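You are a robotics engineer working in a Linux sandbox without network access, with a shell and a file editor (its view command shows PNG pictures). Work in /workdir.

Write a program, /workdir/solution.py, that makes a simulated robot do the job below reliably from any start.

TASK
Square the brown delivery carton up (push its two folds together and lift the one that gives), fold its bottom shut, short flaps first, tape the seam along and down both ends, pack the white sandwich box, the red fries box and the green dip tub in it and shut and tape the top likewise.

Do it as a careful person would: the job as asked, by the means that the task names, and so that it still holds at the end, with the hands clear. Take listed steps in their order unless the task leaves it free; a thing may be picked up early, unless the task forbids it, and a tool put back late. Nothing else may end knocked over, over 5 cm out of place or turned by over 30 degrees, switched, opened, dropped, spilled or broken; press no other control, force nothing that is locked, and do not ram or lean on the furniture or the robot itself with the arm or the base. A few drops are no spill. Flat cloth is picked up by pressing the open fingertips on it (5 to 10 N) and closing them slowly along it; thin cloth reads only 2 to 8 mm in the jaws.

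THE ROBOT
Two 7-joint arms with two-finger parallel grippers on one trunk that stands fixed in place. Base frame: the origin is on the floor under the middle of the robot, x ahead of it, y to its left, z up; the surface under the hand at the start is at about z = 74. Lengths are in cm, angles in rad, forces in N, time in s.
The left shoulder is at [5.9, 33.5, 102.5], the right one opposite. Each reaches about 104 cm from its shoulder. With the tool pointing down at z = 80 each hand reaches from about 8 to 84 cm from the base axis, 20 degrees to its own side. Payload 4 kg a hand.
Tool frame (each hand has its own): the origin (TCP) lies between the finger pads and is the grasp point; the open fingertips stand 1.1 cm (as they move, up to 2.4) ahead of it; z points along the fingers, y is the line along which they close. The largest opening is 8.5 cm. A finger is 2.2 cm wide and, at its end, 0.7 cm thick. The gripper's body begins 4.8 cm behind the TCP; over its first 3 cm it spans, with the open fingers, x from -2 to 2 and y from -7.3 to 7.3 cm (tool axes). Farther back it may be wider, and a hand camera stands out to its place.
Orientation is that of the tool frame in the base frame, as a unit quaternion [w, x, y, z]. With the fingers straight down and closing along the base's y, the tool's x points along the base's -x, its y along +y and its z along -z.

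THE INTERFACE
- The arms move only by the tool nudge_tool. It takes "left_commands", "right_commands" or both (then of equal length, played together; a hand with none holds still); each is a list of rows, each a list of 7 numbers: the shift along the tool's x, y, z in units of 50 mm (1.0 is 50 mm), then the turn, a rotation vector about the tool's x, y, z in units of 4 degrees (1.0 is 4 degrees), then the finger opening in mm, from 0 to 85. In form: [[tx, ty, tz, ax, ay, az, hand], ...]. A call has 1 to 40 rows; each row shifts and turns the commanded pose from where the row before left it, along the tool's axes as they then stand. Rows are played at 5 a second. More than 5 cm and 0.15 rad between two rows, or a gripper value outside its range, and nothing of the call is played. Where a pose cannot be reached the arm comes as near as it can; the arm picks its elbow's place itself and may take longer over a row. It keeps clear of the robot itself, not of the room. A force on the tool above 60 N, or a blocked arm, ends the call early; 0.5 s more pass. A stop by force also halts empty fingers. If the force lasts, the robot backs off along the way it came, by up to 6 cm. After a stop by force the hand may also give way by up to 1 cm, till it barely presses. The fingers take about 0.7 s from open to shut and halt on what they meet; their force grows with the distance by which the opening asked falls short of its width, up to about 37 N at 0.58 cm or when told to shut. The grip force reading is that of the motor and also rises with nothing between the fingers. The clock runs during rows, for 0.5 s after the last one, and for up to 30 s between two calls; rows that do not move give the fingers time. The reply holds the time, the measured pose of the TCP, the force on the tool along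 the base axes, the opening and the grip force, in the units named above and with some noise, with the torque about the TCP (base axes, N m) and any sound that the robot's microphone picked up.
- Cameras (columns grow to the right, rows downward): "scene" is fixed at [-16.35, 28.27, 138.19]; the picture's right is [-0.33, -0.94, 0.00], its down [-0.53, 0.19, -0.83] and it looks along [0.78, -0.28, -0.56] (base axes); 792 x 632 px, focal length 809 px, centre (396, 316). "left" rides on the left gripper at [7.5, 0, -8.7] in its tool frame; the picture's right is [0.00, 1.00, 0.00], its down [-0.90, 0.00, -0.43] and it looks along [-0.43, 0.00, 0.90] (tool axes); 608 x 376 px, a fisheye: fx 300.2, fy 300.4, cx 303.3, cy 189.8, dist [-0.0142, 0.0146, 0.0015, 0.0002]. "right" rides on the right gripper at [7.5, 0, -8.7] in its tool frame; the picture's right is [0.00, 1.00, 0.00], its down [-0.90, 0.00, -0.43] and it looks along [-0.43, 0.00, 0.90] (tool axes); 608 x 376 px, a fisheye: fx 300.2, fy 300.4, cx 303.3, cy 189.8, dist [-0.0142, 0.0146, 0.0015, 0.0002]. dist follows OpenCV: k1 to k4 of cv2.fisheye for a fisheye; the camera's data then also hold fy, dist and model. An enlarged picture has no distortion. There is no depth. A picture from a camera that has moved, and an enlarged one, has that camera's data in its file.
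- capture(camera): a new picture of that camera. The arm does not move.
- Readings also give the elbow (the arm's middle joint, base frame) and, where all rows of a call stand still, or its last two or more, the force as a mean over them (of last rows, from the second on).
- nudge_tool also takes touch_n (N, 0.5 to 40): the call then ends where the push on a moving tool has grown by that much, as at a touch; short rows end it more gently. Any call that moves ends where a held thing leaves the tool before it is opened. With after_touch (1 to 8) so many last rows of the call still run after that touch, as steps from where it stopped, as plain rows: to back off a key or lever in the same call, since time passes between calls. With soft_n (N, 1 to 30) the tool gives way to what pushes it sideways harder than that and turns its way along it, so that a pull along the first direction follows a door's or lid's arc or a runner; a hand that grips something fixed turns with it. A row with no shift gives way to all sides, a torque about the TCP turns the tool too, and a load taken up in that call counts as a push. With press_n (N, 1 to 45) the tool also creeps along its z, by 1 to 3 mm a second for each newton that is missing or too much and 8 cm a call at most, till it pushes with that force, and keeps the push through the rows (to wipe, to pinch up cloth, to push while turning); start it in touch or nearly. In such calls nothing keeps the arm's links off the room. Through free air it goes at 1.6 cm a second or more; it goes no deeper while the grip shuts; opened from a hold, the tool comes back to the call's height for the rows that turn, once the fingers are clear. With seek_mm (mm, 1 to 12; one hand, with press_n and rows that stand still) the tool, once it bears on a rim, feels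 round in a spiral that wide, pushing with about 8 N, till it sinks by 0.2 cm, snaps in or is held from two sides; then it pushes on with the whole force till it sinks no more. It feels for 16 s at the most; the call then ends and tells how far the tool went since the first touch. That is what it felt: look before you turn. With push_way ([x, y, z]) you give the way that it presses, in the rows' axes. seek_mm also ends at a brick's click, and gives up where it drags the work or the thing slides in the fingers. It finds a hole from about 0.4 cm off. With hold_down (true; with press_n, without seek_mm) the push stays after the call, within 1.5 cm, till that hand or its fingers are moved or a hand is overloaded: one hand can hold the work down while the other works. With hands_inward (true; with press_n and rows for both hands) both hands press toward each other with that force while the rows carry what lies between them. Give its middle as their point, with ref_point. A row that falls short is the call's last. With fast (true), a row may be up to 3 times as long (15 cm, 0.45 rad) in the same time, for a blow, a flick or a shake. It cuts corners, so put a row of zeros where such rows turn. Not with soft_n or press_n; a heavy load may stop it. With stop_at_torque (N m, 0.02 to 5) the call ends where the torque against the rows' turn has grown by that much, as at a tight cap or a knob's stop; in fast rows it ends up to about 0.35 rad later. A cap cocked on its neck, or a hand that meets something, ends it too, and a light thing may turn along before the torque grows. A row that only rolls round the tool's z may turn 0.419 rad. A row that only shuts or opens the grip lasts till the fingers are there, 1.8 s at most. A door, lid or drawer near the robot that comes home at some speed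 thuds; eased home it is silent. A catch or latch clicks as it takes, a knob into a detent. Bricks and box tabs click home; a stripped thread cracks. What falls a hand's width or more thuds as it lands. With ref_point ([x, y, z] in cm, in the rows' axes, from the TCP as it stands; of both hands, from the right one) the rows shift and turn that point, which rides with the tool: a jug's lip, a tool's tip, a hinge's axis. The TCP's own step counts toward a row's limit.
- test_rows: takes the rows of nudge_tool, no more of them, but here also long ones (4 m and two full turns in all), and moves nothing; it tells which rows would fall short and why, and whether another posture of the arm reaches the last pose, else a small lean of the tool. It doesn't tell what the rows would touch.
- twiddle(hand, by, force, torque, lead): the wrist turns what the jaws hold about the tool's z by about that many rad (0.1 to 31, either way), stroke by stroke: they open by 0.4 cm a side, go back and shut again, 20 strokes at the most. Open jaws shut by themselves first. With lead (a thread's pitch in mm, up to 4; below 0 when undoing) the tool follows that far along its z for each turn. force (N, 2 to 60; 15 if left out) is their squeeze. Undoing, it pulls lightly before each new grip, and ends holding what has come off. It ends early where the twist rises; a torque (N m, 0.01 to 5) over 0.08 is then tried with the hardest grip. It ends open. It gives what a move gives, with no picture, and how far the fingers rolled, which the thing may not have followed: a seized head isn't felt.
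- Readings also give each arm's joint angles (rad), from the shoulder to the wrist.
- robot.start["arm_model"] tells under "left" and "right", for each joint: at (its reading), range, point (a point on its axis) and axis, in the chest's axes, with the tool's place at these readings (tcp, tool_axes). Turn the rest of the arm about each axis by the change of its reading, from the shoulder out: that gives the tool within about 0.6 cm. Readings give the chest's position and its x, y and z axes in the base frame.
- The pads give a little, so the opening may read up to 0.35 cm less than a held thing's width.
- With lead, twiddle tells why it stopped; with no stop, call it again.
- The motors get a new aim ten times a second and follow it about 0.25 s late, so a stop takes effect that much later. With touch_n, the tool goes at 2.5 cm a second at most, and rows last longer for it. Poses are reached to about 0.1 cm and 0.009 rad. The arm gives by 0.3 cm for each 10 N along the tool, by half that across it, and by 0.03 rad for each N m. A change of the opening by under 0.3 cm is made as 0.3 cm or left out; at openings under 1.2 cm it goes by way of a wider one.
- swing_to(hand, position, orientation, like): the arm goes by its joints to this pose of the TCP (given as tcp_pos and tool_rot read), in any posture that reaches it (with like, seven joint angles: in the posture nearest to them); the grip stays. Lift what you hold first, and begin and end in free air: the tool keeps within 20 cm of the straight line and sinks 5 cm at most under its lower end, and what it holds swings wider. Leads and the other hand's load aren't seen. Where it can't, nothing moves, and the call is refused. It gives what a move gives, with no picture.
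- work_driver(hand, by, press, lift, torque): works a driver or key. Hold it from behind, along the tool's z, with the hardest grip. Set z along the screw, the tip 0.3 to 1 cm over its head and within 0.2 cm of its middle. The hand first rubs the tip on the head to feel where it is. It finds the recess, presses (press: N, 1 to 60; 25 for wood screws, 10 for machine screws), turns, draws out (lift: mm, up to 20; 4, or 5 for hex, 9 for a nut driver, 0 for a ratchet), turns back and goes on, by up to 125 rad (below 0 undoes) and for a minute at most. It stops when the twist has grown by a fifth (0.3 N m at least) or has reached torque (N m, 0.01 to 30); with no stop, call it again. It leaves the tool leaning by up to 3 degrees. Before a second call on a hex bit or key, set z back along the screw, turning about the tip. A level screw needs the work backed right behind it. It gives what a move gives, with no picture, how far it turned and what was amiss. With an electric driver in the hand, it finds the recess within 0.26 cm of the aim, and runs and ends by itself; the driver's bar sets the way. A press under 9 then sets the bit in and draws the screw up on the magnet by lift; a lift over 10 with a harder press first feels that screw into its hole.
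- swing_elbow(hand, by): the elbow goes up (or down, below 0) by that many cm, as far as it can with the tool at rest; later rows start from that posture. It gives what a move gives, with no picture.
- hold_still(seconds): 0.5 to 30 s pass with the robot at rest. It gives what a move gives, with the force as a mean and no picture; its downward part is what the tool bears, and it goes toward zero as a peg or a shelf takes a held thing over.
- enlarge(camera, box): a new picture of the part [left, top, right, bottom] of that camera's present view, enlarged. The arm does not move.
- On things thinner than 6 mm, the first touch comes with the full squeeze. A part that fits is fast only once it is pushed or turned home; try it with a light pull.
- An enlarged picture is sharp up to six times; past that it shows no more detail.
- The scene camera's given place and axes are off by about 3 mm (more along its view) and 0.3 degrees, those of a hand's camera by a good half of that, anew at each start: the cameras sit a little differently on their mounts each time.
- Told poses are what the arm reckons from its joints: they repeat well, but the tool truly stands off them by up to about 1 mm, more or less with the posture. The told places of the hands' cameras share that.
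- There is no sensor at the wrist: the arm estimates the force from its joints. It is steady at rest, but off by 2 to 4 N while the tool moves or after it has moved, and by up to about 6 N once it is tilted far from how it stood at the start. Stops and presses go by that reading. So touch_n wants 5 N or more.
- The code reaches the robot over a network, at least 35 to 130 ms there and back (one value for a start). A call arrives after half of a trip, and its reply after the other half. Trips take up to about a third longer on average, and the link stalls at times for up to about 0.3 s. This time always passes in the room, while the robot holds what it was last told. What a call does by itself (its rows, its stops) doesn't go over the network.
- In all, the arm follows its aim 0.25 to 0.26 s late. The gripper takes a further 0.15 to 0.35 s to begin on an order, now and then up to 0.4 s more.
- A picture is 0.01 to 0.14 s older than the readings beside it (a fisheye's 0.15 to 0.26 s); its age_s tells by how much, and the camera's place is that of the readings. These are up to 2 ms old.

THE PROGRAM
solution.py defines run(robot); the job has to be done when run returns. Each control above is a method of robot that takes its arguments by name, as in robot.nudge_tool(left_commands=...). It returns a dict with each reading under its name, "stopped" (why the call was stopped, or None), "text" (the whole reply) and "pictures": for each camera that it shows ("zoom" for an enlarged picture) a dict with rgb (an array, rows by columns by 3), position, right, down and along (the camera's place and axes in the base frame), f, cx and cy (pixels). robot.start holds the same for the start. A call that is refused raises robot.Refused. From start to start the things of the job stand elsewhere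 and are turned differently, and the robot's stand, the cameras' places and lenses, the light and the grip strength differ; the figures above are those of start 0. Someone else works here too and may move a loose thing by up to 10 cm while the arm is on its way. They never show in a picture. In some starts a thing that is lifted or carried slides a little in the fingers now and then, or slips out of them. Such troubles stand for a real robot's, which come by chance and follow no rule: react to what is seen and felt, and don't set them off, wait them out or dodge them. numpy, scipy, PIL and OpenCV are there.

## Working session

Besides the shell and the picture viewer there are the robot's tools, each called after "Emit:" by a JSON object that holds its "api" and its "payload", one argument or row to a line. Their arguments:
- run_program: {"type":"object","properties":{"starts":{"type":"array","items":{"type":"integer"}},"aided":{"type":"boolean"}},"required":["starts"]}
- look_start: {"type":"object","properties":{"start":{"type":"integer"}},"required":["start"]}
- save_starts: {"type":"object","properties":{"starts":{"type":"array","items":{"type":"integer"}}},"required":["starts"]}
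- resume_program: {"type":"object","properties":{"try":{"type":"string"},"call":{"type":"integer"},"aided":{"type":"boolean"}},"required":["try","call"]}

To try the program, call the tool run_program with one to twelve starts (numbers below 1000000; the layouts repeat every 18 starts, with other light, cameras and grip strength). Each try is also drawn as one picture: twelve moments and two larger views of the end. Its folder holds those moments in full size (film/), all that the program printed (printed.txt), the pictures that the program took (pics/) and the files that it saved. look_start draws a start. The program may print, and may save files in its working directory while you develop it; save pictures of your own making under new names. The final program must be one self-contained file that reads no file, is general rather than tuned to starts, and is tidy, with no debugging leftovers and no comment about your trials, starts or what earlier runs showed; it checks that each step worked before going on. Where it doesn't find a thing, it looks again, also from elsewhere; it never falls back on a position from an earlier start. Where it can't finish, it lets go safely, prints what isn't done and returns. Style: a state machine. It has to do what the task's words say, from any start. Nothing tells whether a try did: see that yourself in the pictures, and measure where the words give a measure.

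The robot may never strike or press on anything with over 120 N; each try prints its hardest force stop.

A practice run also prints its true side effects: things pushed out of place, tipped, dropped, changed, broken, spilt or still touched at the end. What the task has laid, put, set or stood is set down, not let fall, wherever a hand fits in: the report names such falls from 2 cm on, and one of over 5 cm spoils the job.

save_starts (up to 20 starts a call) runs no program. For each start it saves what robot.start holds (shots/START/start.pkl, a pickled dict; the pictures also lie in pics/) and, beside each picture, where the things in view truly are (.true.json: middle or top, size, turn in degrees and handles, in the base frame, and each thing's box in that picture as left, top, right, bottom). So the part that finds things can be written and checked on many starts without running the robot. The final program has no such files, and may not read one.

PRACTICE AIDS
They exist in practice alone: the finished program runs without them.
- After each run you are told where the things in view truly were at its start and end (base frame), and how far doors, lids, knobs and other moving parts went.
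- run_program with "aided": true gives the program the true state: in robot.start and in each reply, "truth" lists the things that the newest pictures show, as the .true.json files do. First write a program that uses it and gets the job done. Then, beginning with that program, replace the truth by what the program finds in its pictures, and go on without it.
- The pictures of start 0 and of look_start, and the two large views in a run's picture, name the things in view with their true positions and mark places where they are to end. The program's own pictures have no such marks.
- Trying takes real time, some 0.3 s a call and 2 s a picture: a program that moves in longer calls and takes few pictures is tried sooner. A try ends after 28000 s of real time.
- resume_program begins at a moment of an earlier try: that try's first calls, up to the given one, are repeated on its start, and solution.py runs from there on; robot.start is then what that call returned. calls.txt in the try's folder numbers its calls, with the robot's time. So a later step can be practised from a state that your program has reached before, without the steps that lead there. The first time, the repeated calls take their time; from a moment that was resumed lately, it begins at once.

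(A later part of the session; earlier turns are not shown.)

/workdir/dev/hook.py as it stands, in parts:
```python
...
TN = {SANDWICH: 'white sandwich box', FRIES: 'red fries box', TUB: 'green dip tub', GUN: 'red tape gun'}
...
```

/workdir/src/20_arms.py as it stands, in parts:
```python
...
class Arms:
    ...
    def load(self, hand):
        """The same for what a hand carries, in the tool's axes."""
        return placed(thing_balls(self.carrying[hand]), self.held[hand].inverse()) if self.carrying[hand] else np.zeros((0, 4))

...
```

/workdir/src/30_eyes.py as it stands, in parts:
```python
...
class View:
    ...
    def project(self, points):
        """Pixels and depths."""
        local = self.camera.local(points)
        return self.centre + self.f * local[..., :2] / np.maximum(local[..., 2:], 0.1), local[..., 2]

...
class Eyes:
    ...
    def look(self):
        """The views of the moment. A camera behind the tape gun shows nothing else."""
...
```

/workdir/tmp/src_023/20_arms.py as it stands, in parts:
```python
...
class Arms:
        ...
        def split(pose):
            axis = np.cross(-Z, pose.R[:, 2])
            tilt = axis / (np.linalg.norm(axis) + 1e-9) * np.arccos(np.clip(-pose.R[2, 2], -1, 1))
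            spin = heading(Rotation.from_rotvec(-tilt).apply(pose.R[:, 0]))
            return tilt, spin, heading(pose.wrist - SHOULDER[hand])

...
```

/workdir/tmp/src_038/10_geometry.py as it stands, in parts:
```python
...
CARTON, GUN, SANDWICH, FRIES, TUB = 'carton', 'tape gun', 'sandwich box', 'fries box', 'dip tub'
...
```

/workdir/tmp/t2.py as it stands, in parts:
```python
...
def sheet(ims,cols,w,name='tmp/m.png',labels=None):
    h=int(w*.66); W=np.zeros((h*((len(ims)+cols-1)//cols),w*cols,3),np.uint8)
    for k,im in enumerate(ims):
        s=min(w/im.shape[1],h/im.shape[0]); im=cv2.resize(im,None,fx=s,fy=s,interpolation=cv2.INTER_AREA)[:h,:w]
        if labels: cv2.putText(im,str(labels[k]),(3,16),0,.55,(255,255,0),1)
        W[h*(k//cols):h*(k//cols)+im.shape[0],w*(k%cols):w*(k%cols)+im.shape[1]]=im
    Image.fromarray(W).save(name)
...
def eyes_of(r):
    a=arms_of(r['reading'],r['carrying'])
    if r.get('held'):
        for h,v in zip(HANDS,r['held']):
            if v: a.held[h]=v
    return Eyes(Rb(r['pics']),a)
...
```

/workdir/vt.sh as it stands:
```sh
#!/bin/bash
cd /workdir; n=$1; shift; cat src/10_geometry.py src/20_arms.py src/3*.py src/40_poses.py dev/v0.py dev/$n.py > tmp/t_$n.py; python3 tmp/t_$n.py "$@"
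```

```bash
cd /workdir; for s in 252 253 254 255 256 257 258 259 260 261 262 264; do echo "== $s"; grep -h "DROP\|LIES\|>> \(push\|slide\|overturn\)\|!! [a-z_]*: [^s]" runs/040_start$s/log.txt | grep -v slipped | sed 's/ at call.*//; s/ fresh True//; s/ z \[[^]]*\]//' | uniq | cut -c1-150 | awk '/^>>/{printf " %s", $2; next}{printf "\n%s", $0}'; echo; done
```

```text
== 252

DROP 2 hub(87.5 -30.4 81.0) local(24.8 13.0 7.0) edge 21
LIES (87.0 -34.7 76.9) yaw 40.0 tilt 0 local(28.4 10.5 2.9) edge 17 far 81 off 41 turn 0
DROP 8 hub(78.9 -41.6 97.5) local(30.6 0.1 23.5) edge 7
LIES (78.9 -41.2 101.3) yaw 122.0 tilt 89 local(30.3 0.3 27.3) edge 7 far 73 off 128 fresh False turn 0 push_gun
LIES (78.9 -41.2 101.3) yaw 122.0 tilt 89 local(30.3 0.3 27.3) edge 7 far 73 off 128 fresh False turn 0
!! locate_gun: the tape gun is not to be seen
LIES (78.9 -41.2 101.3) yaw 122.0 tilt 89 local(30.3 0.3 27.3) edge 7 far 73 off 128 fresh False turn 0
!! locate_gun: the tape gun is not to be seen
LIES (78.9 -41.2 101.3) yaw 122.0 tilt 89 local(30.3 0.3 27.3) edge 7 far 73 off 128 fresh False turn 0
!! locate_gun: the tape gun is not to be seen
LIES (78.9 -41.2 101.3) yaw 122.0 tilt 89 local(30.3 0.3 27.3) edge 7 far 73 off 128 fresh False turn 0
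!! locate_gun: the tape gun is not to be seen
LIES (78.9 -41.2 101.3) yaw 122.0 tilt 89 local(30.3 0.3 27.3) edge 7 far 73 off 128 fresh False turn 0
!! locate_gun: the tape gun is not to be seen
== 253

DROP 2 hub(68.3 -57.3 81.1) local(37.4 -8.1 7.1) edge 24
LIES (69.1 -63.9 76.9) yaw 52.0 tilt 0 local(43.8 -10.1 2.9) edge 25 far 70 off 78 fresh False turn 0
DROP 9 hub(72.9 -47.0 94.1) local(29.8 0.2 20.1) edge 29
LIES (76.4 -51.0 78.9) yaw 112.0 tilt 90 local(34.8 1.8 4.9) edge 32 far 73 off 126 fresh False turn None push_gun
LIES (85.6 -48.1 76.9) yaw 88.0 tilt 0 local(35.8 11.3 2.9) edge 41 far 81 off 98 fresh False turn None slide_gun
LIES (85.7 -48.1 76.9) yaw 89.0 tilt 0 local(35.8 11.4 2.9) edge 41 far 81 off 99 turn None slide_gun
LIES (85.7 -48.1 76.9) yaw 89.0 tilt 0 local(35.8 11.4 2.9) edge 41 far 81 off 99 turn None slide_gun
LIES (85.8 -48.1 76.9) yaw 89.0 tilt 0 local(35.9 11.5 2.9) edge 41 far 81 off 99 turn None slide_gun
LIES (85.9 -48.1 76.9) yaw 89.0 tilt 0 local(35.9 11.6 2.9) edge 41 far 81 off 99 turn None slide_gun
LIES (86.0 -48.0 76.9) yaw 90.0 tilt 0 local(35.9 11.8 2.9) edge 42 far 81 off 100 turn None slide_gun
LIES (86.0 -48.0 76.9) yaw 90.0 tilt 0 local(35.9 11.8 2.9) edge 42 far 81 off 100 turn None slide_gun
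LIES (86.0 -48.0 76.9) yaw 90.0 tilt 0 local(35.9 11.8 2.9) edge 42 far 81 off 100 turn None slide_gun
LIES (85.5 -47.7 76.9) yaw 91.0 tilt 0 local(35.4 11.4 2.9) edge 41 far 81 off 101 turn None slide_gun
LIES (85.2 -47.5 76.9) yaw 94.0 tilt 0 local(35.1 11.2 2.9) edge 41 far 81 off 104 turn None slide_gun
LIES (85.0 -47.4 76.9) yaw 94.0 tilt 0 local(34.9 11.1 2.9) edge 41 far 80 off 104 turn None slide_gun
LIES (84.2 -47.0 76.9) yaw 94.0 tilt 0 local(34.2 10.5 2.9) edge 40 far 79 off 104 turn None slide_gun
LIES (79.4 -42.7 76.9) yaw 95.0 tilt 0 local(28.4 7.8 2.9) edge 35 far 74 off 102 turn None slide_gun
LIES (78.3 -40.4 76.9) yaw 95.0 tilt 0 local(25.8 7.7 2.9) edge 34 far 73 off 100 turn 0
== 254

DROP 2 hub(92.3 -31.2 81.0) local(31.4 12.4 7.0) edge 18
LIES (95.1 -36.3 76.9) yaw 60.0 tilt 0 local(37.2 12.4 2.9) edge 17 far 89 off 62 fresh False turn 0
!! fetch_gun: the fingers do not get down beside the tape gun
LIES (95.1 -36.1 76.9) yaw 59.0 tilt 0 local(37.0 12.5 2.9) edge 17 far 89 off 61 fresh False turn 0
DROP 7 hub(80.6 -35.8 88.0) local(29.7 -0.1 14.0) edge 7
LIES (80.2 -27.7 82.7) yaw 95.0 tilt 90 local(22.4 3.6 8.7) edge 12 far 75 off 91 fresh False turn None push_gun
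LIES (84.8 -27.2 82.7) yaw 93.0 tilt 90 local(24.2 7.8 8.7) edge 16 far 79 off 88 fresh False turn None push_gun
LIES (99.2 -25.8 76.9) yaw 147.0 tilt 0 local(30.0 21.1 2.9) edge 27 far 94 off 142 fresh False turn None slide_gun
LIES (99.3 -25.8 76.9) yaw 148.0 tilt 0 local(30.1 21.2 2.9) edge 27 far 94 off 143 turn None slide_gun
LIES (99.4 -25.6 76.9) yaw 148.0 tilt 0 local(30.0 21.4 2.9) edge 27 far 94 off 143 turn None slide_gun
LIES (99.3 -25.7 76.9) yaw 151.0 tilt 0 local(30.0 21.2 2.9) edge 27 far 94 off 146 turn None slide_gun
LIES (99.4 -28.0 76.9) yaw 155.0 tilt 0 local(32.1 20.2 2.9) edge 26 far 94 off 152 turn None slide_gun
LIES (99.4 -28.0 76.9) yaw 155.0 tilt 0 local(32.1 20.2 2.9) edge 26 far 94 off 152 turn None slide_gun
LIES (99.4 -28.0 76.9) yaw 155.0 tilt 0 local(32.1 20.2 2.9) edge 26 far 94 off 152 turn None slide_gun
LIES (99.4 -27.9 76.9) yaw 155.0 tilt 0 local(32.0 20.2 2.9) edge 26 far 94 off 152 turn None slide_gun
LIES (99.4 -27.9 76.9) yaw 155.0 tilt 0 local(32.0 20.2 2.9) edge 26 far 94 off 152 turn None slide_gun
LIES (99.4 -27.9 76.9) yaw 155.0 tilt 0 local(32.0 20.2 2.9) edge 26 far 94 off 152 turn None
== 255

DROP 1 hub(89.1 -34.7 81.1) local(29.7 13.2 7.1) edge 19
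LIES (89.1 -40.8 76.9) yaw 50.0 tilt 0 local(35.2 10.5 2.9) edge 15 far 84 off 55 fresh False turn 0
DROP 3 hub(82.9 -36.5 81.1) local(28.6 6.9 7.1) edge 13
LIES (88.1 -42.4 76.9) yaw 83.0 tilt 0 local(36.1 8.9 2.9) edge 13 far 83 off 89 fresh False turn -45 push_gun
LIES (84.9 -41.9 76.9) yaw 35.0 tilt 0 local(34.3 6.3 2.9) edge 11 far 79 off 41 fresh False turn 0
DROP 9 hub(77.2 -40.4 94.0) local(29.5 0.1 20.0) edge 6
LIES (81.2 -45.1 78.9) yaw 117.0 tilt 90 local(35.5 1.5 4.9) edge 6 far 76 off 126 fresh False turn -60 push_gun
LIES (91.9 -41.2 76.9) yaw 90.0 tilt 0 local(36.8 12.8 2.9) edge 16 far 86 off 95 fresh False turn -60 push_gun
!! push_gun: the fingers do not get down beside the tape gun
LIES (91.9 -41.2 76.9) yaw 90.0 tilt 0 local(36.8 12.8 2.9) edge 16 far 86 off 95 fresh False turn -60 push_gun
!! push_gun: the fingers do not get down beside the tape gun
LIES (91.9 -41.1 76.9) yaw 91.0 tilt 0 local(36.7 12.9 2.9) edge 16 far 86 off 96 fresh False turn -60 push_gun
!! push_gun: the fingers do not get down beside the tape gun
LIES (91.8 -41.1 76.9) yaw 91.0 tilt 0 local(36.6 12.8 2.9) edge 16 far 86 off 96 fresh False turn -60 push_gun
!! push_gun: the fingers do not get down beside the tape gun
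LIES (91.8 -41.1 76.9) yaw 91.0 tilt 0 local(36.6 12.8 2.9) edge 16 far 86 off 96 fresh False turn -60 push_gun
!! push_gun: the fingers do not get down beside the tape gun
== 256

DROP 1 hub(89.2 -36.1 81.0) local(27.7 16.8 7.0) edge 23
LIES (89.3 -40.1 76.9) yaw 47.0 tilt 0 local(31.3 15.0 2.9) edge 21 far 84 off 52 turn 0
DROP 8 hub(75.5 -46.4 97.7) local(30.6 -0.1 23.7) edge 6
LIES (96.3 -57.5 76.9) yaw 128.0 tilt 0 local(50.0 13.3 2.9) edge 13 far 94 off 143 fresh False turn None slide_gun
LIES (96.3 -57.3 76.9) yaw 127.0 tilt 0 local(49.8 13.4 2.9) edge 14 far 93 off 142 turn None slide_gun
LIES (96.2 -57.1 76.9) yaw 127.0 tilt 0 local(49.6 13.4 2.9) edge 14 far 93 off 142 turn None slide_gun
LIES (95.9 -56.4 76.9) yaw 126.0 tilt 0 local(48.8 13.5 2.9) edge 14 far 93 off 140 turn None slide_gun
LIES (95.8 -56.4 76.9) yaw 126.0 tilt 0 local(48.8 13.4 2.9) edge 14 far 93 off 140 turn None slide_gun
LIES (95.7 -56.3 76.9) yaw 126.0 tilt 0 local(48.7 13.4 2.9) edge 14 far 93 off 140 turn None slide_gun
LIES (95.6 -56.2 76.9) yaw 126.0 tilt 0 local(48.5 13.3 2.9) edge 14 far 93 off 140 turn None slide_gun
LIES (95.5 -56.1 76.9) yaw 126.0 tilt 0 local(48.4 13.3 2.9) edge 14 far 92 off 140 turn None slide_gun
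LIES (95.4 -56.0 76.9) yaw 126.0 tilt 0 local(48.3 13.2 2.9) edge 14 far 92 off 140 turn None slide_gun
LIES (95.3 -55.9 76.9) yaw 126.0 tilt 0 local(48.1 13.2 2.9) edge 14 far 92 off 140 turn None slide_gun
LIES (92.6 -54.0 76.9) yaw 126.0 tilt 0 local(45.2 11.6 2.9) edge 13 far 89 off 139 turn -105 push_gun
LIES (79.7 -59.3 76.9) yaw 100.0 tilt 0 local(44.1 -2.3 2.9) edge 0 far 78 off 119 turn -60 push_gun
LIES (79.7 -59.3 76.9) yaw 100.0 tilt 0 local(44.1 -2.3 2.9) edge 0 far 78 off 119 fresh False turn -60
== 257

DROP 2 hub(88.4 -37.4 80.9) local(28.2 15.2 6.9) edge 22
LIES (90.2 -43.4 76.9) yaw 56.0 tilt 0 local(34.4 14.1 2.9) edge 19 far 85 off 63 turn 0
DROP 9 hub(75.5 -45.5 94.1) local(29.6 0.1 20.1) edge 7
LIES (75.7 -49.4 78.5) yaw 104.0 tilt 90 local(33.2 -1.6 4.5) edge 4 far 72 off 117 turn -45 push_gun
LIES (77.0 -49.5 78.1) yaw 68.0 tilt 90 local(33.9 -0.4 4.1) edge 5 far 73 off 81 turn -15 push_gun
LIES (77.0 -49.4 78.2) yaw 67.0 tilt 90 local(33.8 -0.4 4.2) edge 5 far 73 off 80 fresh False turn None push_gun
!! push_gun: it found no way there; nothing moved
!! back_off: the left arm does not get there
LIES (77.0 -49.4 78.2) yaw 67.0 tilt 90 local(33.8 -0.4 4.2) edge 5 far 73 off 80 fresh False turn None
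!! locate_gun: it found no way there; nothing moved
!! back_off: the left arm does not get there
LIES (77.0 -49.4 78.2) yaw 67.0 tilt 90 local(33.8 -0.4 4.2) edge 5 far 73 off 80 fresh False turn None
!! locate_gun: it found no way there; nothing moved
!! back_off: the left arm does not get there
LIES (77.0 -49.4 78.2) yaw 67.0 tilt 90 local(33.8 -0.4 4.2) edge 5 far 73 off 80 fresh False turn None
!! locate_gun: it found no way there; nothing moved
!! back_off: the left arm does not get there
LIES (77.0 -49.4 78.2) yaw 67.0 tilt 90 local(33.8 -0.4 4.2) edge 5 far 73 off 80 fresh False turn None
!! locate_gun: it found no way there; nothing moved
!! back_off: the left arm does not get there
LIES (77.0 -49.4 78.2) yaw 67.0 tilt 90 local(33.8 -0.4 4.2) edge 5 far 73 off 80 fresh False turn None
!! locate_gun: it found no way there; nothing moved
!! back_off: the left arm does not get there
== 258

DROP 3 hub(83.3 -35.3 81.1) local(27.8 8.3 7.1) edge 14
LIES (89.1 -41.5 76.9) yaw 78.0 tilt 0 local(35.9 10.8 2.9) edge 14 far 84 off 83 fresh False turn -45 push_gun
LIES (85.9 -40.6 76.9) yaw 31.0 tilt 0 local(33.7 8.3 2.9) edge 12 far 80 off 36 fresh False turn 0
DROP 7 hub(76.8 -40.5 88.0) local(29.7 0.2 14.0) edge 6
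LIES (77.5 -32.6 82.7) yaw 97.0 tilt 90 local(22.9 4.2 8.7) edge 12 far 72 off 96 fresh False turn None push_gun
LIES (91.2 -30.8 76.9) yaw 158.0 tilt 0 local(27.2 17.4 2.9) edge 23 far 85 off 156 fresh False turn None slide_gun
LIES (90.8 -34.0 76.9) yaw 166.0 tilt 0 local(29.9 15.6 2.9) edge 21 far 85 off 166 turn None slide_gun
LIES (92.7 -44.2 76.9) yaw 172.0 tilt 0 local(39.9 12.9 2.9) edge 15 far 87 off 179 turn -135 push_gun
LIES (92.9 -45.0 76.9) yaw 170.0 tilt 0 local(40.7 12.7 2.9) edge 14 far 88 off 178 turn -135 push_gun
LIES (85.4 -57.8 76.9) yaw 132.0 tilt 2 local(49.0 0.4 2.9) edge -0 far 83 off 149 fresh False turn -135
!! locate_gun: the tape gun is not to be seen
LIES (85.4 -57.8 76.9) yaw 132.0 tilt 2 local(49.0 0.4 2.9) edge -0 far 83 off 149 fresh False turn -135
!! locate_gun: the tape gun is not to be seen
LIES (85.4 -57.8 76.9) yaw 132.0 tilt 2 local(49.0 0.4 2.9) edge -0 far 83 off 149 fresh False turn -135
!! locate_gun: the tape gun is not to be seen
LIES (85.4 -57.8 76.9) yaw 132.0 tilt 2 local(49.0 0.4 2.9) edge -0 far 83 off 149 fresh False turn -135
!! locate_gun: the tape gun is not to be seen
LIES (85.4 -57.8 76.9) yaw 132.0 tilt 2 local(49.0 0.4 2.9) edge -0 far 83 off 149 fresh False turn -135
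== 259

DROP 3 hub(68.2 -51.8 81.1) local(32.5 -5.4 7.1) edge 24
LIES (70.4 -59.4 76.9) yaw 61.0 tilt 0 local(40.4 -6.3 2.9) edge 26 far 70 off 83 fresh False turn 0
DROP 2 hub(68.1 -50.3 81.1) local(31.2 -5.0 7.1) edge 24
LIES (71.0 -57.3 76.9) yaw 61.0 tilt 0 local(38.7 -4.9 2.9) edge 26 far 69 off 81 fresh False turn 0
DROP 10 hub(70.7 -43.6 108.4) local(25.9 -0.1 34.4) edge 26
LIES (70.4 -42.7 111.8) yaw 69.0 tilt 90 local(24.9 -0.0 37.8) edge 26 far 65 off 77 fresh False turn -75 push_gun
LIES (86.8 -58.3 76.9) yaw 81.0 tilt 0 local(45.6 9.3 2.9) edge 42 far 85 off 98 fresh False turn None slide_gun
LIES (86.7 -57.9 76.9) yaw 81.0 tilt 0 local(45.1 9.4 2.9) edge 42 far 84 off 98 turn None slide_gun
LIES (86.7 -57.8 76.9) yaw 81.0 tilt 0 local(45.1 9.4 2.9) edge 42 far 84 off 98 turn None slide_gun
LIES (86.6 -57.8 76.9) yaw 81.0 tilt 0 local(45.0 9.3 2.9) edge 42 far 84 off 98 turn None slide_gun
LIES (86.4 -57.6 76.9) yaw 81.0 tilt 0 local(44.8 9.2 2.9) edge 42 far 84 off 98 turn None slide_gun
LIES (86.3 -57.2 76.9) yaw 81.0 tilt 0 local(44.3 9.3 2.9) edge 42 far 84 off 97 turn None slide_gun
LIES (85.5 -55.8 76.9) yaw 79.0 tilt 0 local(42.8 9.1 2.9) edge 41 far 83 off 95 turn None slide_gun
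LIES (85.4 -55.7 76.9) yaw 78.0 tilt 0 local(42.6 9.0 2.9) edge 41 far 83 off 94 turn None slide_gun
LIES (85.2 -55.6 76.9) yaw 78.0 tilt 0 local(42.5 8.9 2.9) edge 41 far 82 off 94 turn None slide_gun
LIES (85.2 -55.4 76.9) yaw 77.0 tilt 0 local(42.3 8.9 2.9) edge 41 far 82 off 92 turn None slide_gun
LIES (85.1 -55.3 76.9) yaw 77.0 tilt 0 local(42.1 8.9 2.9) edge 40 far 82 off 92 turn None slide_gun
LIES (85.0 -54.9 76.9) yaw 75.0 tilt 0 local(41.7 8.9 2.9) edge 40 far 82 off 90 turn None
== 260

DROP 8 hub(76.4 -46.2 97.6) local(30.7 -0.0 23.6) edge 7
LIES (87.1 -41.2 78.9) yaw 164.0 tilt 90 local(31.2 11.8 4.9) edge 18 far 82 off 169 turn None push_gun
LIES (91.4 -31.1 76.9) yaw 133.0 tilt 0 local(24.2 20.3 2.9) edge 29 far 86 off 131 turn None slide_gun
LIES (91.5 -31.0 76.9) yaw 133.0 tilt 0 local(24.2 20.4 2.9) edge 29 far 86 off 131 fresh False turn None slide_gun
LIES (91.5 -31.5 76.9) yaw 136.0 tilt 0 local(24.6 20.2 2.9) edge 28 far 86 off 135 fresh False turn None slide_gun
LIES (91.1 -35.8 76.9) yaw 140.0 tilt 0 local(28.3 17.9 2.9) edge 25 far 85 off 142 turn None slide_gun
LIES (90.6 -37.2 76.9) yaw 142.0 tilt 0 local(29.3 16.8 2.9) edge 24 far 85 off 145 turn None slide_gun
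LIES (90.4 -37.7 76.9) yaw 145.0 tilt 0 local(29.6 16.4 2.9) edge 23 far 85 off 148 turn None slide_gun
LIES (90.4 -37.7 76.9) yaw 146.0 tilt 0 local(29.6 16.4 2.9) edge 23 far 85 off 149 turn None slide_gun
LIES (90.5 -37.7 76.9) yaw 146.0 tilt 0 local(29.7 16.4 2.9) edge 23 far 85 off 149 turn None slide_gun
LIES (90.5 -37.8 76.9) yaw 149.0 tilt 0 local(29.8 16.4 2.9) edge 23 far 85 off 152 turn None slide_gun
LIES (90.1 -42.0 76.9) yaw 152.0 tilt 0 local(33.3 14.1 2.9) edge 20 far 85 off 158 turn None slide_gun
LIES (90.1 -42.0 76.9) yaw 153.0 tilt 0 local(33.3 14.1 2.9) edge 20 far 85 off 159 turn None slide_gun
LIES (89.5 -42.7 76.9) yaw 159.0 tilt 0 local(33.6 13.2 2.9) edge 19 far 84 off 165 turn None
== 261

DROP 6 hub(67.5 -49.1 85.2) local(29.8 -5.3 11.2) edge 23
LIES (68.3 -46.2 82.7) yaw 99.0 tilt 90 local(27.4 -3.4 8.7) edge 24 far 64 off 111 turn -60 push_gun
LIES (77.5 -45.4 76.9) yaw 137.0 tilt 0 local(30.2 5.4 2.9) edge 33 far 73 off 146 fresh False turn None slide_gun
LIES (69.9 -48.1 76.9) yaw 144.0 tilt 0 local(29.7 -2.6 2.9) edge 25 far 66 off 157 turn -150 push_gun
LIES (62.3 -51.5 76.9) yaw 60.0 tilt 0 local(29.9 -10.9 2.9) edge 18 far 59 off 78 turn 0
DROP 7 hub(70.6 -47.7 88.0) local(29.7 -1.8 14.0) edge 26
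LIES (71.2 -40.0 82.7) yaw 90.0 tilt 90 local(22.8 1.7 8.7) edge 27 far 66 off 96 fresh False turn None push_gun
LIES (84.2 -37.4 76.9) yaw 125.0 tilt 0 local(25.4 14.7 2.9) edge 40 far 78 off 128 fresh False turn None slide_gun
!! slide_gun: the tape gun lies where no hand gets at it
LIES (84.2 -37.4 76.9) yaw 125.0 tilt 0 local(25.4 14.7 2.9) edge 40 far 78 off 128 fresh False turn None slide_gun
!! slide_gun: the tape gun lies where no hand gets at it
LIES (84.2 -37.4 76.9) yaw 125.0 tilt 0 local(25.4 14.7 2.9) edge 40 far 78 off 128 fresh False turn None slide_gun
!! slide_gun: the tape gun lies where no hand gets at it
LIES (84.2 -37.4 76.9) yaw 125.0 tilt 0 local(25.4 14.7 2.9) edge 40 far 78 off 128 fresh False turn None slide_gun
!! slide_gun: the tape gun lies where no hand gets at it
LIES (84.2 -37.4 76.9) yaw 125.0 tilt 0 local(25.4 14.7 2.9) edge 40 far 78 off 128 fresh False turn None slide_gun
!! slide_gun: the tape gun lies where no hand gets at it
== 262

DROP 4 hub(82.3 -39.3 81.0) local(27.3 8.6 7.0) edge 16
LIES (92.4 -45.2 76.9) yaw 106.0 tilt 0 local(37.2 14.8 2.9) edge 19 far 87 off 114 fresh False turn None slide_gun
LIES (92.2 -45.0 76.9) yaw 106.0 tilt 0 local(36.9 14.7 2.9) edge 19 far 87 off 114 turn None slide_gun
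LIES (92.1 -44.9 76.9) yaw 106.0 tilt 0 local(36.8 14.6 2.9) edge 19 far 87 off 114 turn None slide_gun
LIES (92.0 -44.7 76.9) yaw 106.0 tilt 0 local(36.6 14.7 2.9) edge 19 far 87 off 113 turn None slide_gun
LIES (89.9 -43.1 76.9) yaw 105.0 tilt 0 local(34.2 13.5 2.9) edge 19 far 85 off 112 turn -75 push_gun
LIES (82.4 -43.0 76.9) yaw 32.0 tilt 0 local(30.6 6.9 2.9) edge 14 far 77 off 39 turn 0
DROP 6 hub(74.3 -45.3 85.3) local(28.9 -1.3 11.3) edge 6
LIES (76.2 -42.5 82.7) yaw 113.0 tilt 90 local(27.3 1.7 8.7) edge 10 far 71 off 120 fresh False turn None push_gun
LIES (91.9 -30.9 76.9) yaw 174.0 tilt 0 local(24.3 21.0 2.9) edge 29 far 86 off 172 fresh False turn None slide_gun
!! slide_gun: the tape gun lies where no hand gets at it
LIES (91.9 -30.9 76.9) yaw 174.0 tilt 0 local(24.3 21.0 2.9) edge 29 far 86 off 172 fresh False turn None slide_gun
!! slide_gun: the tape gun lies where no hand gets at it
LIES (91.9 -30.9 76.9) yaw 174.0 tilt 0 local(24.3 21.0 2.9) edge 29 far 86 off 172 fresh False turn None slide_gun
!! slide_gun: the tape gun lies where no hand gets at it
LIES (91.9 -30.9 76.9) yaw 174.0 tilt 0 local(24.3 21.0 2.9) edge 29 far 86 off 172 fresh False turn None slide_gun
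!! slide_gun: the tape gun lies where no hand gets at it
LIES (91.9 -30.9 76.9) yaw 174.0 tilt 0 local(24.3 21.0 2.9) edge 29 far 86 off 172 fresh False turn None slide_gun
!! slide_gun: the tape gun lies where no hand gets at it
== 264

DROP 4 hub(61.5 -55.1 81.0) local(29.1 -5.6 7.0) edge 22
LIES (71.5 -63.5 76.9) yaw 67.0 tilt 0 local(40.6 0.6 2.9) edge 32 far 72 off 92 fresh False turn 0
DROP 2 hub(66.3 -55.8 81.0) local(31.5 -1.5 7.0) edge 27
LIES (70.0 -63.1 76.9) yaw 64.0 tilt 0 local(39.6 -0.7 2.9) edge 30 far 71 off 89 fresh False turn 0
DROP 1 hub(68.6 -56.6 81.0) local(33.1 0.5 7.0) edge 29
LIES (68.0 -60.1 76.9) yaw 48.0 tilt 0 local(36.1 -1.4 2.9) edge 28 far 68 off 71 fresh False turn 0
DROP 3 hub(64.1 -54.7 81.1) local(29.7 -3.1 7.1) edge 25
LIES (68.7 -60.4 76.9) yaw 83.0 tilt 0 local(36.7 -0.9 2.9) edge 29 far 68 off 106 fresh False turn 0
```

```bash
cd /workdir && for s in 253 260; do grep -h "slide:\|LIES" runs/040_start$s/log.txt | grep -v "stand_by\|swing" | sed 's/ q(.*//; s/ z \[[^]]*\]//' | cut -c1-130 | sed -n 3,14p; done; grep -h "slide:\|LIES" runs/040_start253/log.txt | grep -v "stand_by\|swing" | sed 's/ q(.*//; s/ z \[[^]]*\]//' | cut -c1-130 | tail -12; ls runs/040_start253 | head -30
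```

```text
LIES (85.6 -48.1 76.9) yaw 88.0 tilt 0 local(35.8 11.3 2.9) edge 41 far 81 off 98 fresh False turn None
[91] 237s slide:186<slide_gun:456 |r p(32.7 12.7 13.6) e(7.3 23.6 -22.4) F(1 2 2)
[92] 242s slide:187<slide_gun:456 |r p(32.6 12.6 8.4) e(-0.0 -0.1 -5.2) F(1 1 3)
[93] 247s slide:190<slide_gun:456 |r p(25.8 5.3 11.0) e(-6.9 -7.3 2.6) F(2 2 -2)
[94] 248s rise:127<slide:191 |r p(25.8 5.3 18.0) e(0.0 -0.0 6.9) F(-0 2 1)
LIES (85.7 -48.1 76.9) yaw 89.0 tilt 0 local(35.8 11.4 2.9) edge 41 far 81 off 99 fresh True turn None
[100] 271s slide:186<slide_gun:456 |r p(32.8 12.5 13.5) e(13.1 20.7 -22.4) F(-0 3 0)
[101] 275s slide:187<slide_gun:456 |r p(32.8 12.5 8.3) e(0.0 -0.0 -5.1) F(1 3 4)
[102] 281s slide:190<slide_gun:456 |r p(26.0 5.2 11.1) e(-6.8 -7.3 2.8) F(1 3 -0)
[103] 282s rise:127<slide:191 |r p(25.9 5.2 18.1) e(-0.0 -0.1 7.1) F(0 3 -1)
LIES (85.7 -48.1 76.9) yaw 89.0 tilt 0 local(35.8 11.4 2.9) edge 41 far 81 off 99 fresh True turn None
[109] 305s slide:186<slide_gun:456 |r p(32.7 12.6 13.6) e(13.0 20.8 -22.5) F(0 3 0)
[79] 229s slide:186<slide_gun:456 |r p(20.7 18.9 13.4) e(-1.2 22.4 -22.6) F(-3 -0 1)
[80] 234s slide:187<slide_gun:456 |r p(20.6 18.8 8.4) e(-0.1 -0.1 -5.0) F(-4 -1 2)
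[81] 242s slide:190<slide_gun:456 |r p(31.7 1.1 10.6) e(11.1 -17.7 2.2) F(-2 -1 0)
[82] 243s slide:190<slide_gun:456 |r p(31.7 1.1 11.2) e(-0.1 0.0 0.7) F(-2 0 0)
[83] 245s rise:127<slide:191 |r p(31.7 1.1 18.2) e(-0.1 0.0 7.1) F(-3 -0 0)
LIES (91.5 -31.0 76.9) yaw 133.0 tilt 0 local(24.2 20.4 2.9) edge 29 far 86 off 131 fresh False turn None
[89] 269s slide:186<slide_gun:456 |r p(20.6 19.1 13.5) e(-5.2 31.0 -22.7) F(-4 -0 2)
[90] 274s slide:187<slide_gun:456 |r p(20.7 19.0 8.4) e(0.1 -0.1 -5.1) F(-3 -0 2)
[91] 282s slide:190<slide_gun:456 |r p(31.8 1.4 10.7) e(11.2 -17.7 2.2) F(-4 0 0)
[92] 283s slide:190<slide_gun:456 |r p(31.8 1.3 11.2) e(-0.1 0.1 0.8) F(-3 1 0)
[93] 285s rise:127<slide:191 |r p(31.8 1.4 18.2) e(-0.1 0.1 7.1) F(-3 -1 1)
LIES (91.5 -31.5 76.9) yaw 136.0 tilt 0 local(24.6 20.2 2.9) edge 28 far 86 off 135 fresh False turn None
[184] 588s rise:127<slide:191 |r p(25.2 4.8 18.0) e(0.1 -0.1 7.0) F(-1 2 2)
LIES (84.2 -47.0 76.9) yaw 94.0 tilt 0 local(34.2 10.5 2.9) edge 40 far 79 off 104 fresh True turn None
[190] 610s slide:186<slide_gun:456 |r p(31.5 11.4 13.5) e(12.7 20.4 -22.5) F(-0 4 -2)
[191] 614s slide:187<slide_gun:456 |r p(31.5 11.4 8.4) e(-0.0 -0.0 -5.1) F(-0 2 4)
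[192] 620s slide:190<slide_gun:456 |r p(22.5 6.9 11.0) e(-9.0 -4.6 2.6) F(-0 1 1)
[193] 621s rise:127<slide:191 |r p(22.4 6.9 18.0) e(-0.1 -0.1 7.0) F(2 2 1)
LIES (79.4 -42.7 76.9) yaw 95.0 tilt 0 local(28.4 7.8 2.9) edge 35 far 74 off 102 fresh True turn None
[199] 642s slide:186<slide_gun:456 |r p(25.9 8.6 13.4) e(9.9 15.2 -22.6) F(1 2 -0)
[200] 647s slide:187<slide_gun:456 |r p(25.9 8.6 8.3) e(-0.0 -0.0 -5.1) F(-1 2 3)
[201] 650s slide:190<slide_gun:456 |r p(23.0 8.3 10.9) e(-2.9 -0.4 2.7) F(1 2 -0)
[202] 651s rise:127<slide:191 |r p(22.6 7.7 18.0) e(-0.3 -0.6 7.1) F(-0 3 2)
LIES (78.3 -40.4 76.9) yaw 95.0 tilt 0 local(25.8 7.7 2.9) edge 34 far 73 off 100 fresh True turn 0
calls.txt
film
film.png
log.txt
look_0003_likeliest.pkl
look_0003_survey.pkl
look_0009_carton.pkl
look_0026_likeliest.pkl
look_0032_carton.pkl
look_0041_likeliest.pkl
look_0050_gun.pkl
look_0063_fallen.pkl
look_0068_gun.pkl
look_0081_fallen.pkl
look_0089_fallen.pkl
look_0098_fallen.pkl
look_0107_fallen.pkl
look_0116_fallen.pkl
look_0125_fallen.pkl
look_0134_fallen.pkl
look_0143_fallen.pkl
look_0152_fallen.pkl
look_0161_fallen.pkl
look_0170_fallen.pkl
look_0179_fallen.pkl
look_0188_fallen.pkl
look_0197_fallen.pkl
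look_0206_fallen.pkl
pics
printed.txt
```

```bash
cd /workdir && cat dev/v44.py dev/v0.py; ls runs/040_start253/*fallen*; ls runs/040_start253/pics | wc -l
```

```text
ims=[];lab=[]
for a in sys.argv[1:]:
    f,cams=a.split(':'); f=glob.glob(f'runs/*{f.split("/")[0]}/look_0{f.split("/")[1]}_*.pkl')[-1]; r=load(f); e=eyes_of(r); e.look()
    t=r['truth'][TN[r['name']]]
    for c in cams.split(','):
        v=e.views[{'s':'scene','l':'left','r':'right'}[c]]; px=v.project(np.array(t['centre']))[0].astype(int); im=v.rgb.copy(); cv2.circle(im,tuple(map(int,px)),4,(0,255,255),-1)
        ims.append(im); lab.append(a.split(':')[0]+' '+c)
sheet(ims,3,500,labels=lab)
import pickle,json,time,sys,glob
from PIL import Image
np.set_printoptions(precision=2,suppress=True,linewidth=200)
L=json.load(open('dev/layouts.json'))
TN = {SANDWICH: 'white sandwich box', FRIES: 'red fries box', TUB: 'green dip tub', GUN: 'red tape gun', CARTON:'brown delivery carton'}
class R: pass
ST0=pickle.load(open("shots/0/start.pkl","rb"))
def arms_of(reading,carrying=None):
    r=R(); r.start={**ST0,**reading}; a=Arms(r,None)
    if carrying:
        a.carrying=carrying
        for h,t in carrying.items():
            if t: a.held[h]=gun_grip() if t==GUN else food_grip(t,36 if t==TUB else 5)
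    return a
def overlay(v,colour,items=(),raw=False):
    im=v.rgb.copy()
    if not raw:
        m=v.maps[colour]; im[m>.5]=(im[m>.5]*.5+np.array([255,0,255])*.5).astype(np.uint8); z=np.abs(m)<.01; im[z]=(im[z]*.6+np.array([0,0,255])*.4).astype(np.uint8)
    for model,pose,col in items:
        for solids in model.values():
            cv2.drawContours(im,cv2.findContours(v.outline(solids,pose),cv2.RETR_LIST,cv2.CHAIN_APPROX_NONE)[0],-1,col,1)
    return im
def sheet(ims,cols,w,name='tmp/m.png',labels=None):
    h=int(w*.66); W=np.zeros((h*((len(ims)+cols-1)//cols),w*cols,3),np.uint8)
    for k,im in enumerate(ims):
        s=min(w/im.shape[1],h/im.shape[0]); im=cv2.resize(im,None,fx=s,fy=s,interpolation=cv2.INTER_AREA)[:h,:w]
        if labels: cv2.putText(im,str(labels[k]),(3,16),0,.55,(255,255,0),1)
        W[h*(k//cols):h*(k//cols)+im.shape[0],w*(k%cols):w*(k%cols)+im.shape[1]]=im
    Image.fromarray(W).save(name)
def start_views(s):
    st=pickle.load(open(f'shots/{s}/start.pkl','rb')); a=arms_of(st)
    return [View(st['pictures'][c],a) for c in ('scene','left','right')]

def unplain(v):
    if isinstance(v,tuple) and v and isinstance(v[0],str) and v[0]=='Pose': return Pose(v[1],v[2])
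    if isinstance(v,tuple) and v and isinstance(v[0],str) and v[0]=='Shape': return Shape(*v[1:])
    if isinstance(v,list): return [unplain(x) for x in v]
    return v
def load(f):
    r=pickle.load(open(f,'rb'))
    for k in ('guess','shape','shapes','held'):
        if k in r: r[k]=unplain(r[k])
    for p in r['pics'].values(): p['rgb']=cv2.imdecode(p['png'],1)
    return r
class Rb:
    def __init__(s,pics): s.pics=pics
    def capture(s,camera): return {'pictures':s.pics}
def eyes_of(r):
    a=arms_of(r['reading'],r['carrying'])
    if r.get('held'):
        for h,v in zip(HANDS,r['held']):
            if v: a.held[h]=v
    return Eyes(Rb(r['pics']),a)
runs/040_start253/look_0063_fallen.pkl
runs/040_start253/look_0081_fallen.pkl
runs/040_start253/look_0089_fallen.pkl
runs/040_start253/look_0098_fallen.pkl
runs/040_start253/look_0107_fallen.pkl
runs/040_start253/look_0116_fallen.pkl
runs/040_start253/look_0125_fallen.pkl
runs/040_start253/look_0134_fallen.pkl
runs/040_start253/look_0143_fallen.pkl
runs/040_start253/look_0152_fallen.pkl
runs/040_start253/look_0161_fallen.pkl
runs/040_start253/look_0170_fallen.pkl
runs/040_start253/look_0179_fallen.pkl
runs/040_start253/look_0188_fallen.pkl
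runs/040_start253/look_0197_fallen.pkl
runs/040_start253/look_0206_fallen.pkl
144
```

```bash
cd /workdir && cat > dev/v49.py <<'P'
ims=[];lab=[]
for f in sys.argv[1:]:
    r=load(glob.glob(f'runs/{f.split("/")[0]}/look_0{f.split("/")[1]}_*.pkl')[-1]); e=eyes_of(r); e.look()
    t=r['truth'][TN[GUN]]; v=e.views['right']; px=v.project(np.array(t['centre']))[0].astype(int)
    x0,y0=np.clip(px-[150,100],0,[500,280]); ims.append(v.rgb[y0:y0+200,x0:x0+300].copy()); lab.append(f)
sheet(ims,3,520,labels=lab)
P
ls runs/040_start254/*fallen* runs/040_start257/*fallen* | tr '\n' ' '; ./vt.sh v49 040_start253/081 040_start253/089 040_start254/$(ls runs/040_start254/*fallen* | sed -n 3p | grep -o '0[0-9][0-9][0-9]_f' | cut -c2-4) 040_start254/$(ls runs/040_start254/*fallen* | sed -n 5p | grep -o '0[0-9][0-9][0-9]_f' | cut -c2-4) 040_start257/$(ls runs/040_start257/*fallen* | sed -n 2p | grep -o '0[0-9][0-9][0-9]_f' | cut -c2-4) 040_start257/$(ls runs/040_start257/*fallen* | sed -n 3p | grep -o '0[0-9][0-9][0-9]_f' | cut -c2-4)
```

```text
runs/040_start254/look_0066_fallen.pkl runs/040_start254/look_0079_fallen.pkl runs/040_start254/look_0097_fallen.pkl runs/040_start254/look_0105_fallen.pkl runs/040_start254/look_0113_fallen.pkl runs/040_start254/look_0122_fallen.pkl runs/040_start254/look_0131_fallen.pkl runs/040_start254/look_0140_fallen.pkl runs/040_start254/look_0150_fallen.pkl runs/040_start254/look_0159_fallen.pkl runs/040_start254/look_0168_fallen.pkl runs/040_start254/look_0177_fallen.pkl runs/040_start254/look_0186_fallen.pkl runs/040_start254/look_0195_fallen.pkl runs/040_start257/look_0069_fallen.pkl runs/040_start257/look_0087_fallen.pkl runs/040_start257/look_0095_fallen.pkl runs/040_start257/look_0103_fallen.pkl runs/040_start257/look_0107_fallen.pkl runs/040_start257/look_0111_fallen.pkl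 
```

View /workdir/tmp/m.png

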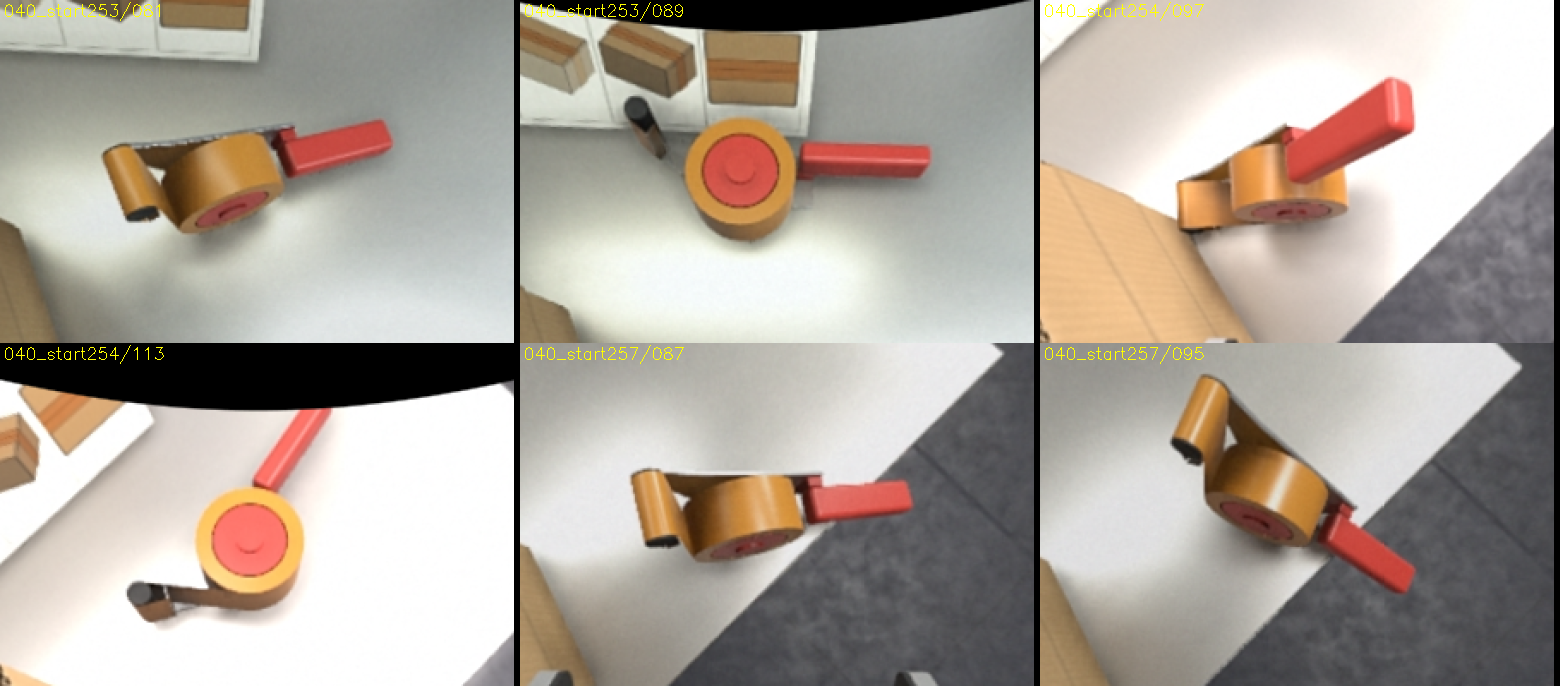

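```bash
cd /workdir && sed -n '/DROP 9/,$p' runs/040_start257/log.txt | grep -v LIES | sed 's/ like(.*//' | cut -c1-210 | sed -n '7,42p'; echo; sed -n '/DROP 9/,$p' runs/040_start255/log.txt | grep -v LIES | sed 's/ like(.*//' | cut -c1-200 | sed -n '14,22p'; grep -h "see fallen" runs/040_start252/log.txt runs/040_start259/log.txt | cut -c1-150 | head -8
```

```text
[84] 222s look_around:158<locate_gun:450 |r p(23.2 -12.4 36.0) e(-8.9 -10.0 3.1) F(1 0 0) w8.51/0 q(-0.8 0.4 -0.8 1.5 0.2 0.9 0.1)
   see fallen (75.6 -49.4 78.9) 103 face (-1.0 -0.2 0.0) true [75.7, -49.4, 78.5] 104.0 tilt 90 True
>> push_gun at call 87
[88] 234s push_gun:462 |r p(27.8 -7.3 20.2) e(4.5 5.1 -15.9) F(-1 1 -0) q(-0.5 0.8 -0.5 1.1 0.4 1.2 -0.1)
[89] 238s lower:438<push_gun:463 |r p(27.8 -7.4 11.1) e(-0.0 -0.1 -9.0) F(-0 1 1) q(-0.5 0.9 -0.5 1.2 0.4 0.9 -0.1)
[90] 244s push_gun:464 |r p(30.1 2.1 11.1) e(2.3 9.4 -0.1) F(-0 1 -1) q(-0.4 1.0 -0.5 0.9 0.5 1.0 -0.1)
   MOVED tape gun (75.7 -49.4 78.5) -> (79.0 -49.6 78.8) yaw 61.0 tilt 69
[91] 245s rise:127<push_gun:465 |r p(30.1 2.1 18.1) e(-0.0 -0.1 6.9) F(0 1 -1) q(-0.4 1.0 -0.5 0.8 0.4 1.2 -0.0)
   MOVED tape gun (79.0 -49.6 78.8) -> (77.0 -49.5 78.2) yaw 68.0 tilt 90
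>> locate_gun at call 91
[92] 248s look_around:158<locate_gun:450 |r p(23.1 -13.2 36.0) e(-7.0 -15.4 18.0) F(1 1 1) w8.51/0 q(-0.9 0.3 -0.8 1.5 0.2 0.9 0.1)
   see fallen (76.3 -49.6 78.7) 69 face (0.9 -0.4 0.0) true [77.0, -49.5, 78.1] 68.0 tilt 90 True
>> push_gun at call 95
[96] 262s push_gun:462 |r p(35.6 5.0 20.6) e(12.5 18.2 -15.4) F(-0 1 -2) q(-0.4 1.0 -0.5 0.7 0.4 1.0 0.0)
[97] 266s lower:438<push_gun:463 |r p(35.8 5.0 11.6) e(0.2 0.0 -8.9) F(0 0 2) q(-0.4 1.1 -0.5 0.9 0.5 0.8 -0.0)
[98] 271s push_gun:464 |r p(28.6 -1.1 11.8) e(-7.1 -6.1 0.2) F(0 1 -0) q(-0.4 1.0 -0.5 1.0 0.5 1.1 -0.0) ['heard: thud, thud']
[99] 273s rise:127<push_gun:465 |r p(28.6 -1.2 18.1) e(0.0 -0.0 6.3) F(-1 -0 -1) q(-0.4 1.0 -0.5 0.9 0.4 1.2 0.0)
>> locate_gun at call 99
[100] 276s look_around:158<locate_gun:450 |r p(25.0 -10.9 36.0) e(-3.6 -9.7 18.0) F(-0 1 -0) w8.51/0 q(-0.8 0.4 -0.7 1.4 0.2 0.9 0.1)
   see down  None (0.01 1.00 36.00) 1.8s
   see fallen None true [77.0, -49.4, 78.2] 67.0 tilt 90 False
[104] 289s look_around:158<locate_gun:450 |r p(18.8 -3.3 36.1) e(-6.2 7.6 0.0) F(1 0 -1) w8.51/0 q(-0.5 0.4 -0.7 1.3 0.3 0.9 -0.2)
   see down  None (0.00 1.00 0.00) 1.7s
   see fallen None true [77.0, -49.4, 78.2] 67.0 tilt 90 False
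[108] 302s look_around:158<locate_gun:450 |r p(34.8 -11.5 36.0) e(16.0 -8.2 -0.1) F(-0 2 -0) w8.51/0 q(-0.8 0.6 -0.7 1.2 0.3 1.0 0.2)
   see fallen (53.5 -20.9 82.8) -35 face (0.6 0.8 0.0) true [77.0, -49.4, 78.2] 67.0 tilt 90 False
>> push_gun at call 111
[112] 316s push_gun:462 |r p(-2.8 -2.2 22.0) e(-37.6 9.3 -13.9) F(14 -2 17) q(-0.3 1.0 -1.4 1.4 1.1 1.4 -1.2) ['right hand out of reach, approached as far as the arm can: row 15 (row 15: the arm would meet the 
[113] push_gun:462 REFUSED swing_to it found no way there; nothing moved
[113] push_gun:462 REFUSED swing_to it found no way there; nothing moved
[113] push_gun:462 REFUSED swing_to it found no way there; nothing moved
!! push_gun: it found no way there; nothing moved
[113] 317s back_off:138<recover:81 |l p(-7.0 0.6 30.7) e(0.2 0.0 0.1) F(-14 6 -19) w8.38/0 q(0.2 0.7 -0.8 1.2 0.4 0.8 0.2)
[114] 318s back_off:139<recover:81 |l p(-7.3 0.4 31.1) e(-0.2 -0.1 0.5) F(-13 3 -21) w8.35/0 q(0.2 0.7 -0.8 1.2 0.4 0.8 0.2) ['left hand out of reach, approached as far as the arm can: row 2 (row 2: the arm wou
[115] 319s back_off:139<recover:81 |l p(-7.3 0.4 31.1) e(0.0 0.0 0.0) F(-13 3 -21) w8.35/0 q(0.2 0.7 -0.8 1.2 0.4 0.8 0.2) ['left hand out of reach, approached as far as the arm can: row 1 (row 1: the arm would
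!! back_off: the left arm does not get there

[145] 381s rise:127<push_gun:465 |r p(31.2 4.4 18.0) e(-0.1 -0.0 7.0) F(-0 -1 1) q(-0.4 1.2 -1.1 0.7 1.0 1.2 -0.1)
>> locate_gun at call 145
[146] 385s look_around:158<locate_gun:450 |r p(25.2 -10.8 36.1) e(-6.0 -15.3 18.1) F(-0 -3 2) w8.51/0 q(-0.9 0.7 -1.4 1.4 0.9 1.1 -0.4)
   see fallen (91.6 -41.1 77.0) 92 face (0.0 0.0 1.0) true [91.9, -41.2, 76.9] 90.0 tilt 0 False
>> push_gun at call 149
[150] 397s push_gun:462 |r p(40.0 18.2 12.9) e(14.8 29.0 -23.2) F(-0 -4 3) q(-0.3 1.3 -0.9 0.7 1.3 0.6 -0.6)
[151] 402s lower:438<push_gun:463 |r p(40.1 18.4 5.1) e(0.1 0.3 -7.8) F(-1 -4 5) q(-0.3 1.4 -0.8 0.7 1.4 0.5 -0.7) STOP stopped in row 19 (right hand): the force on the tool changed by as much as was 
!! push_gun: the fingers do not get down beside the tape gun
[152] 404s back_off:138<recover:81 |r p(40.1 18.5 5.1) e(-0.0 0.0 0.0) F(-2 -4 5) w0.99/0 q(-0.3 1.4 -0.8 0.7 1.4 0.5 -0.7)
   see fallen (86.8 -34.9 77.0) 40 face (0.0 0.0 1.0) true [87.0, -34.7, 76.9] 40.0 tilt 0 True
   see fallen None true [78.9, -41.2, 101.3] 122.0 tilt 89 False
   see fallen None true [78.9, -41.2, 101.3] 122.0 tilt 89 False
   see fallen (60.5 -75.9 82.8) -115 face (0.9 -0.4 0.0) true [78.9, -41.2, 101.3] 122.0 tilt 89 False
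   see fallen None true [78.9, -41.2, 101.3] 122.0 tilt 89 False
   see fallen None true [78.9, -41.2, 101.3] 122.0 tilt 89 False
   see fallen None true [78.9, -41.2, 101.3] 122.0 tilt 89 False
   see fallen None true [78.9, -41.2, 101.3] 122.0 tilt 89 False
```

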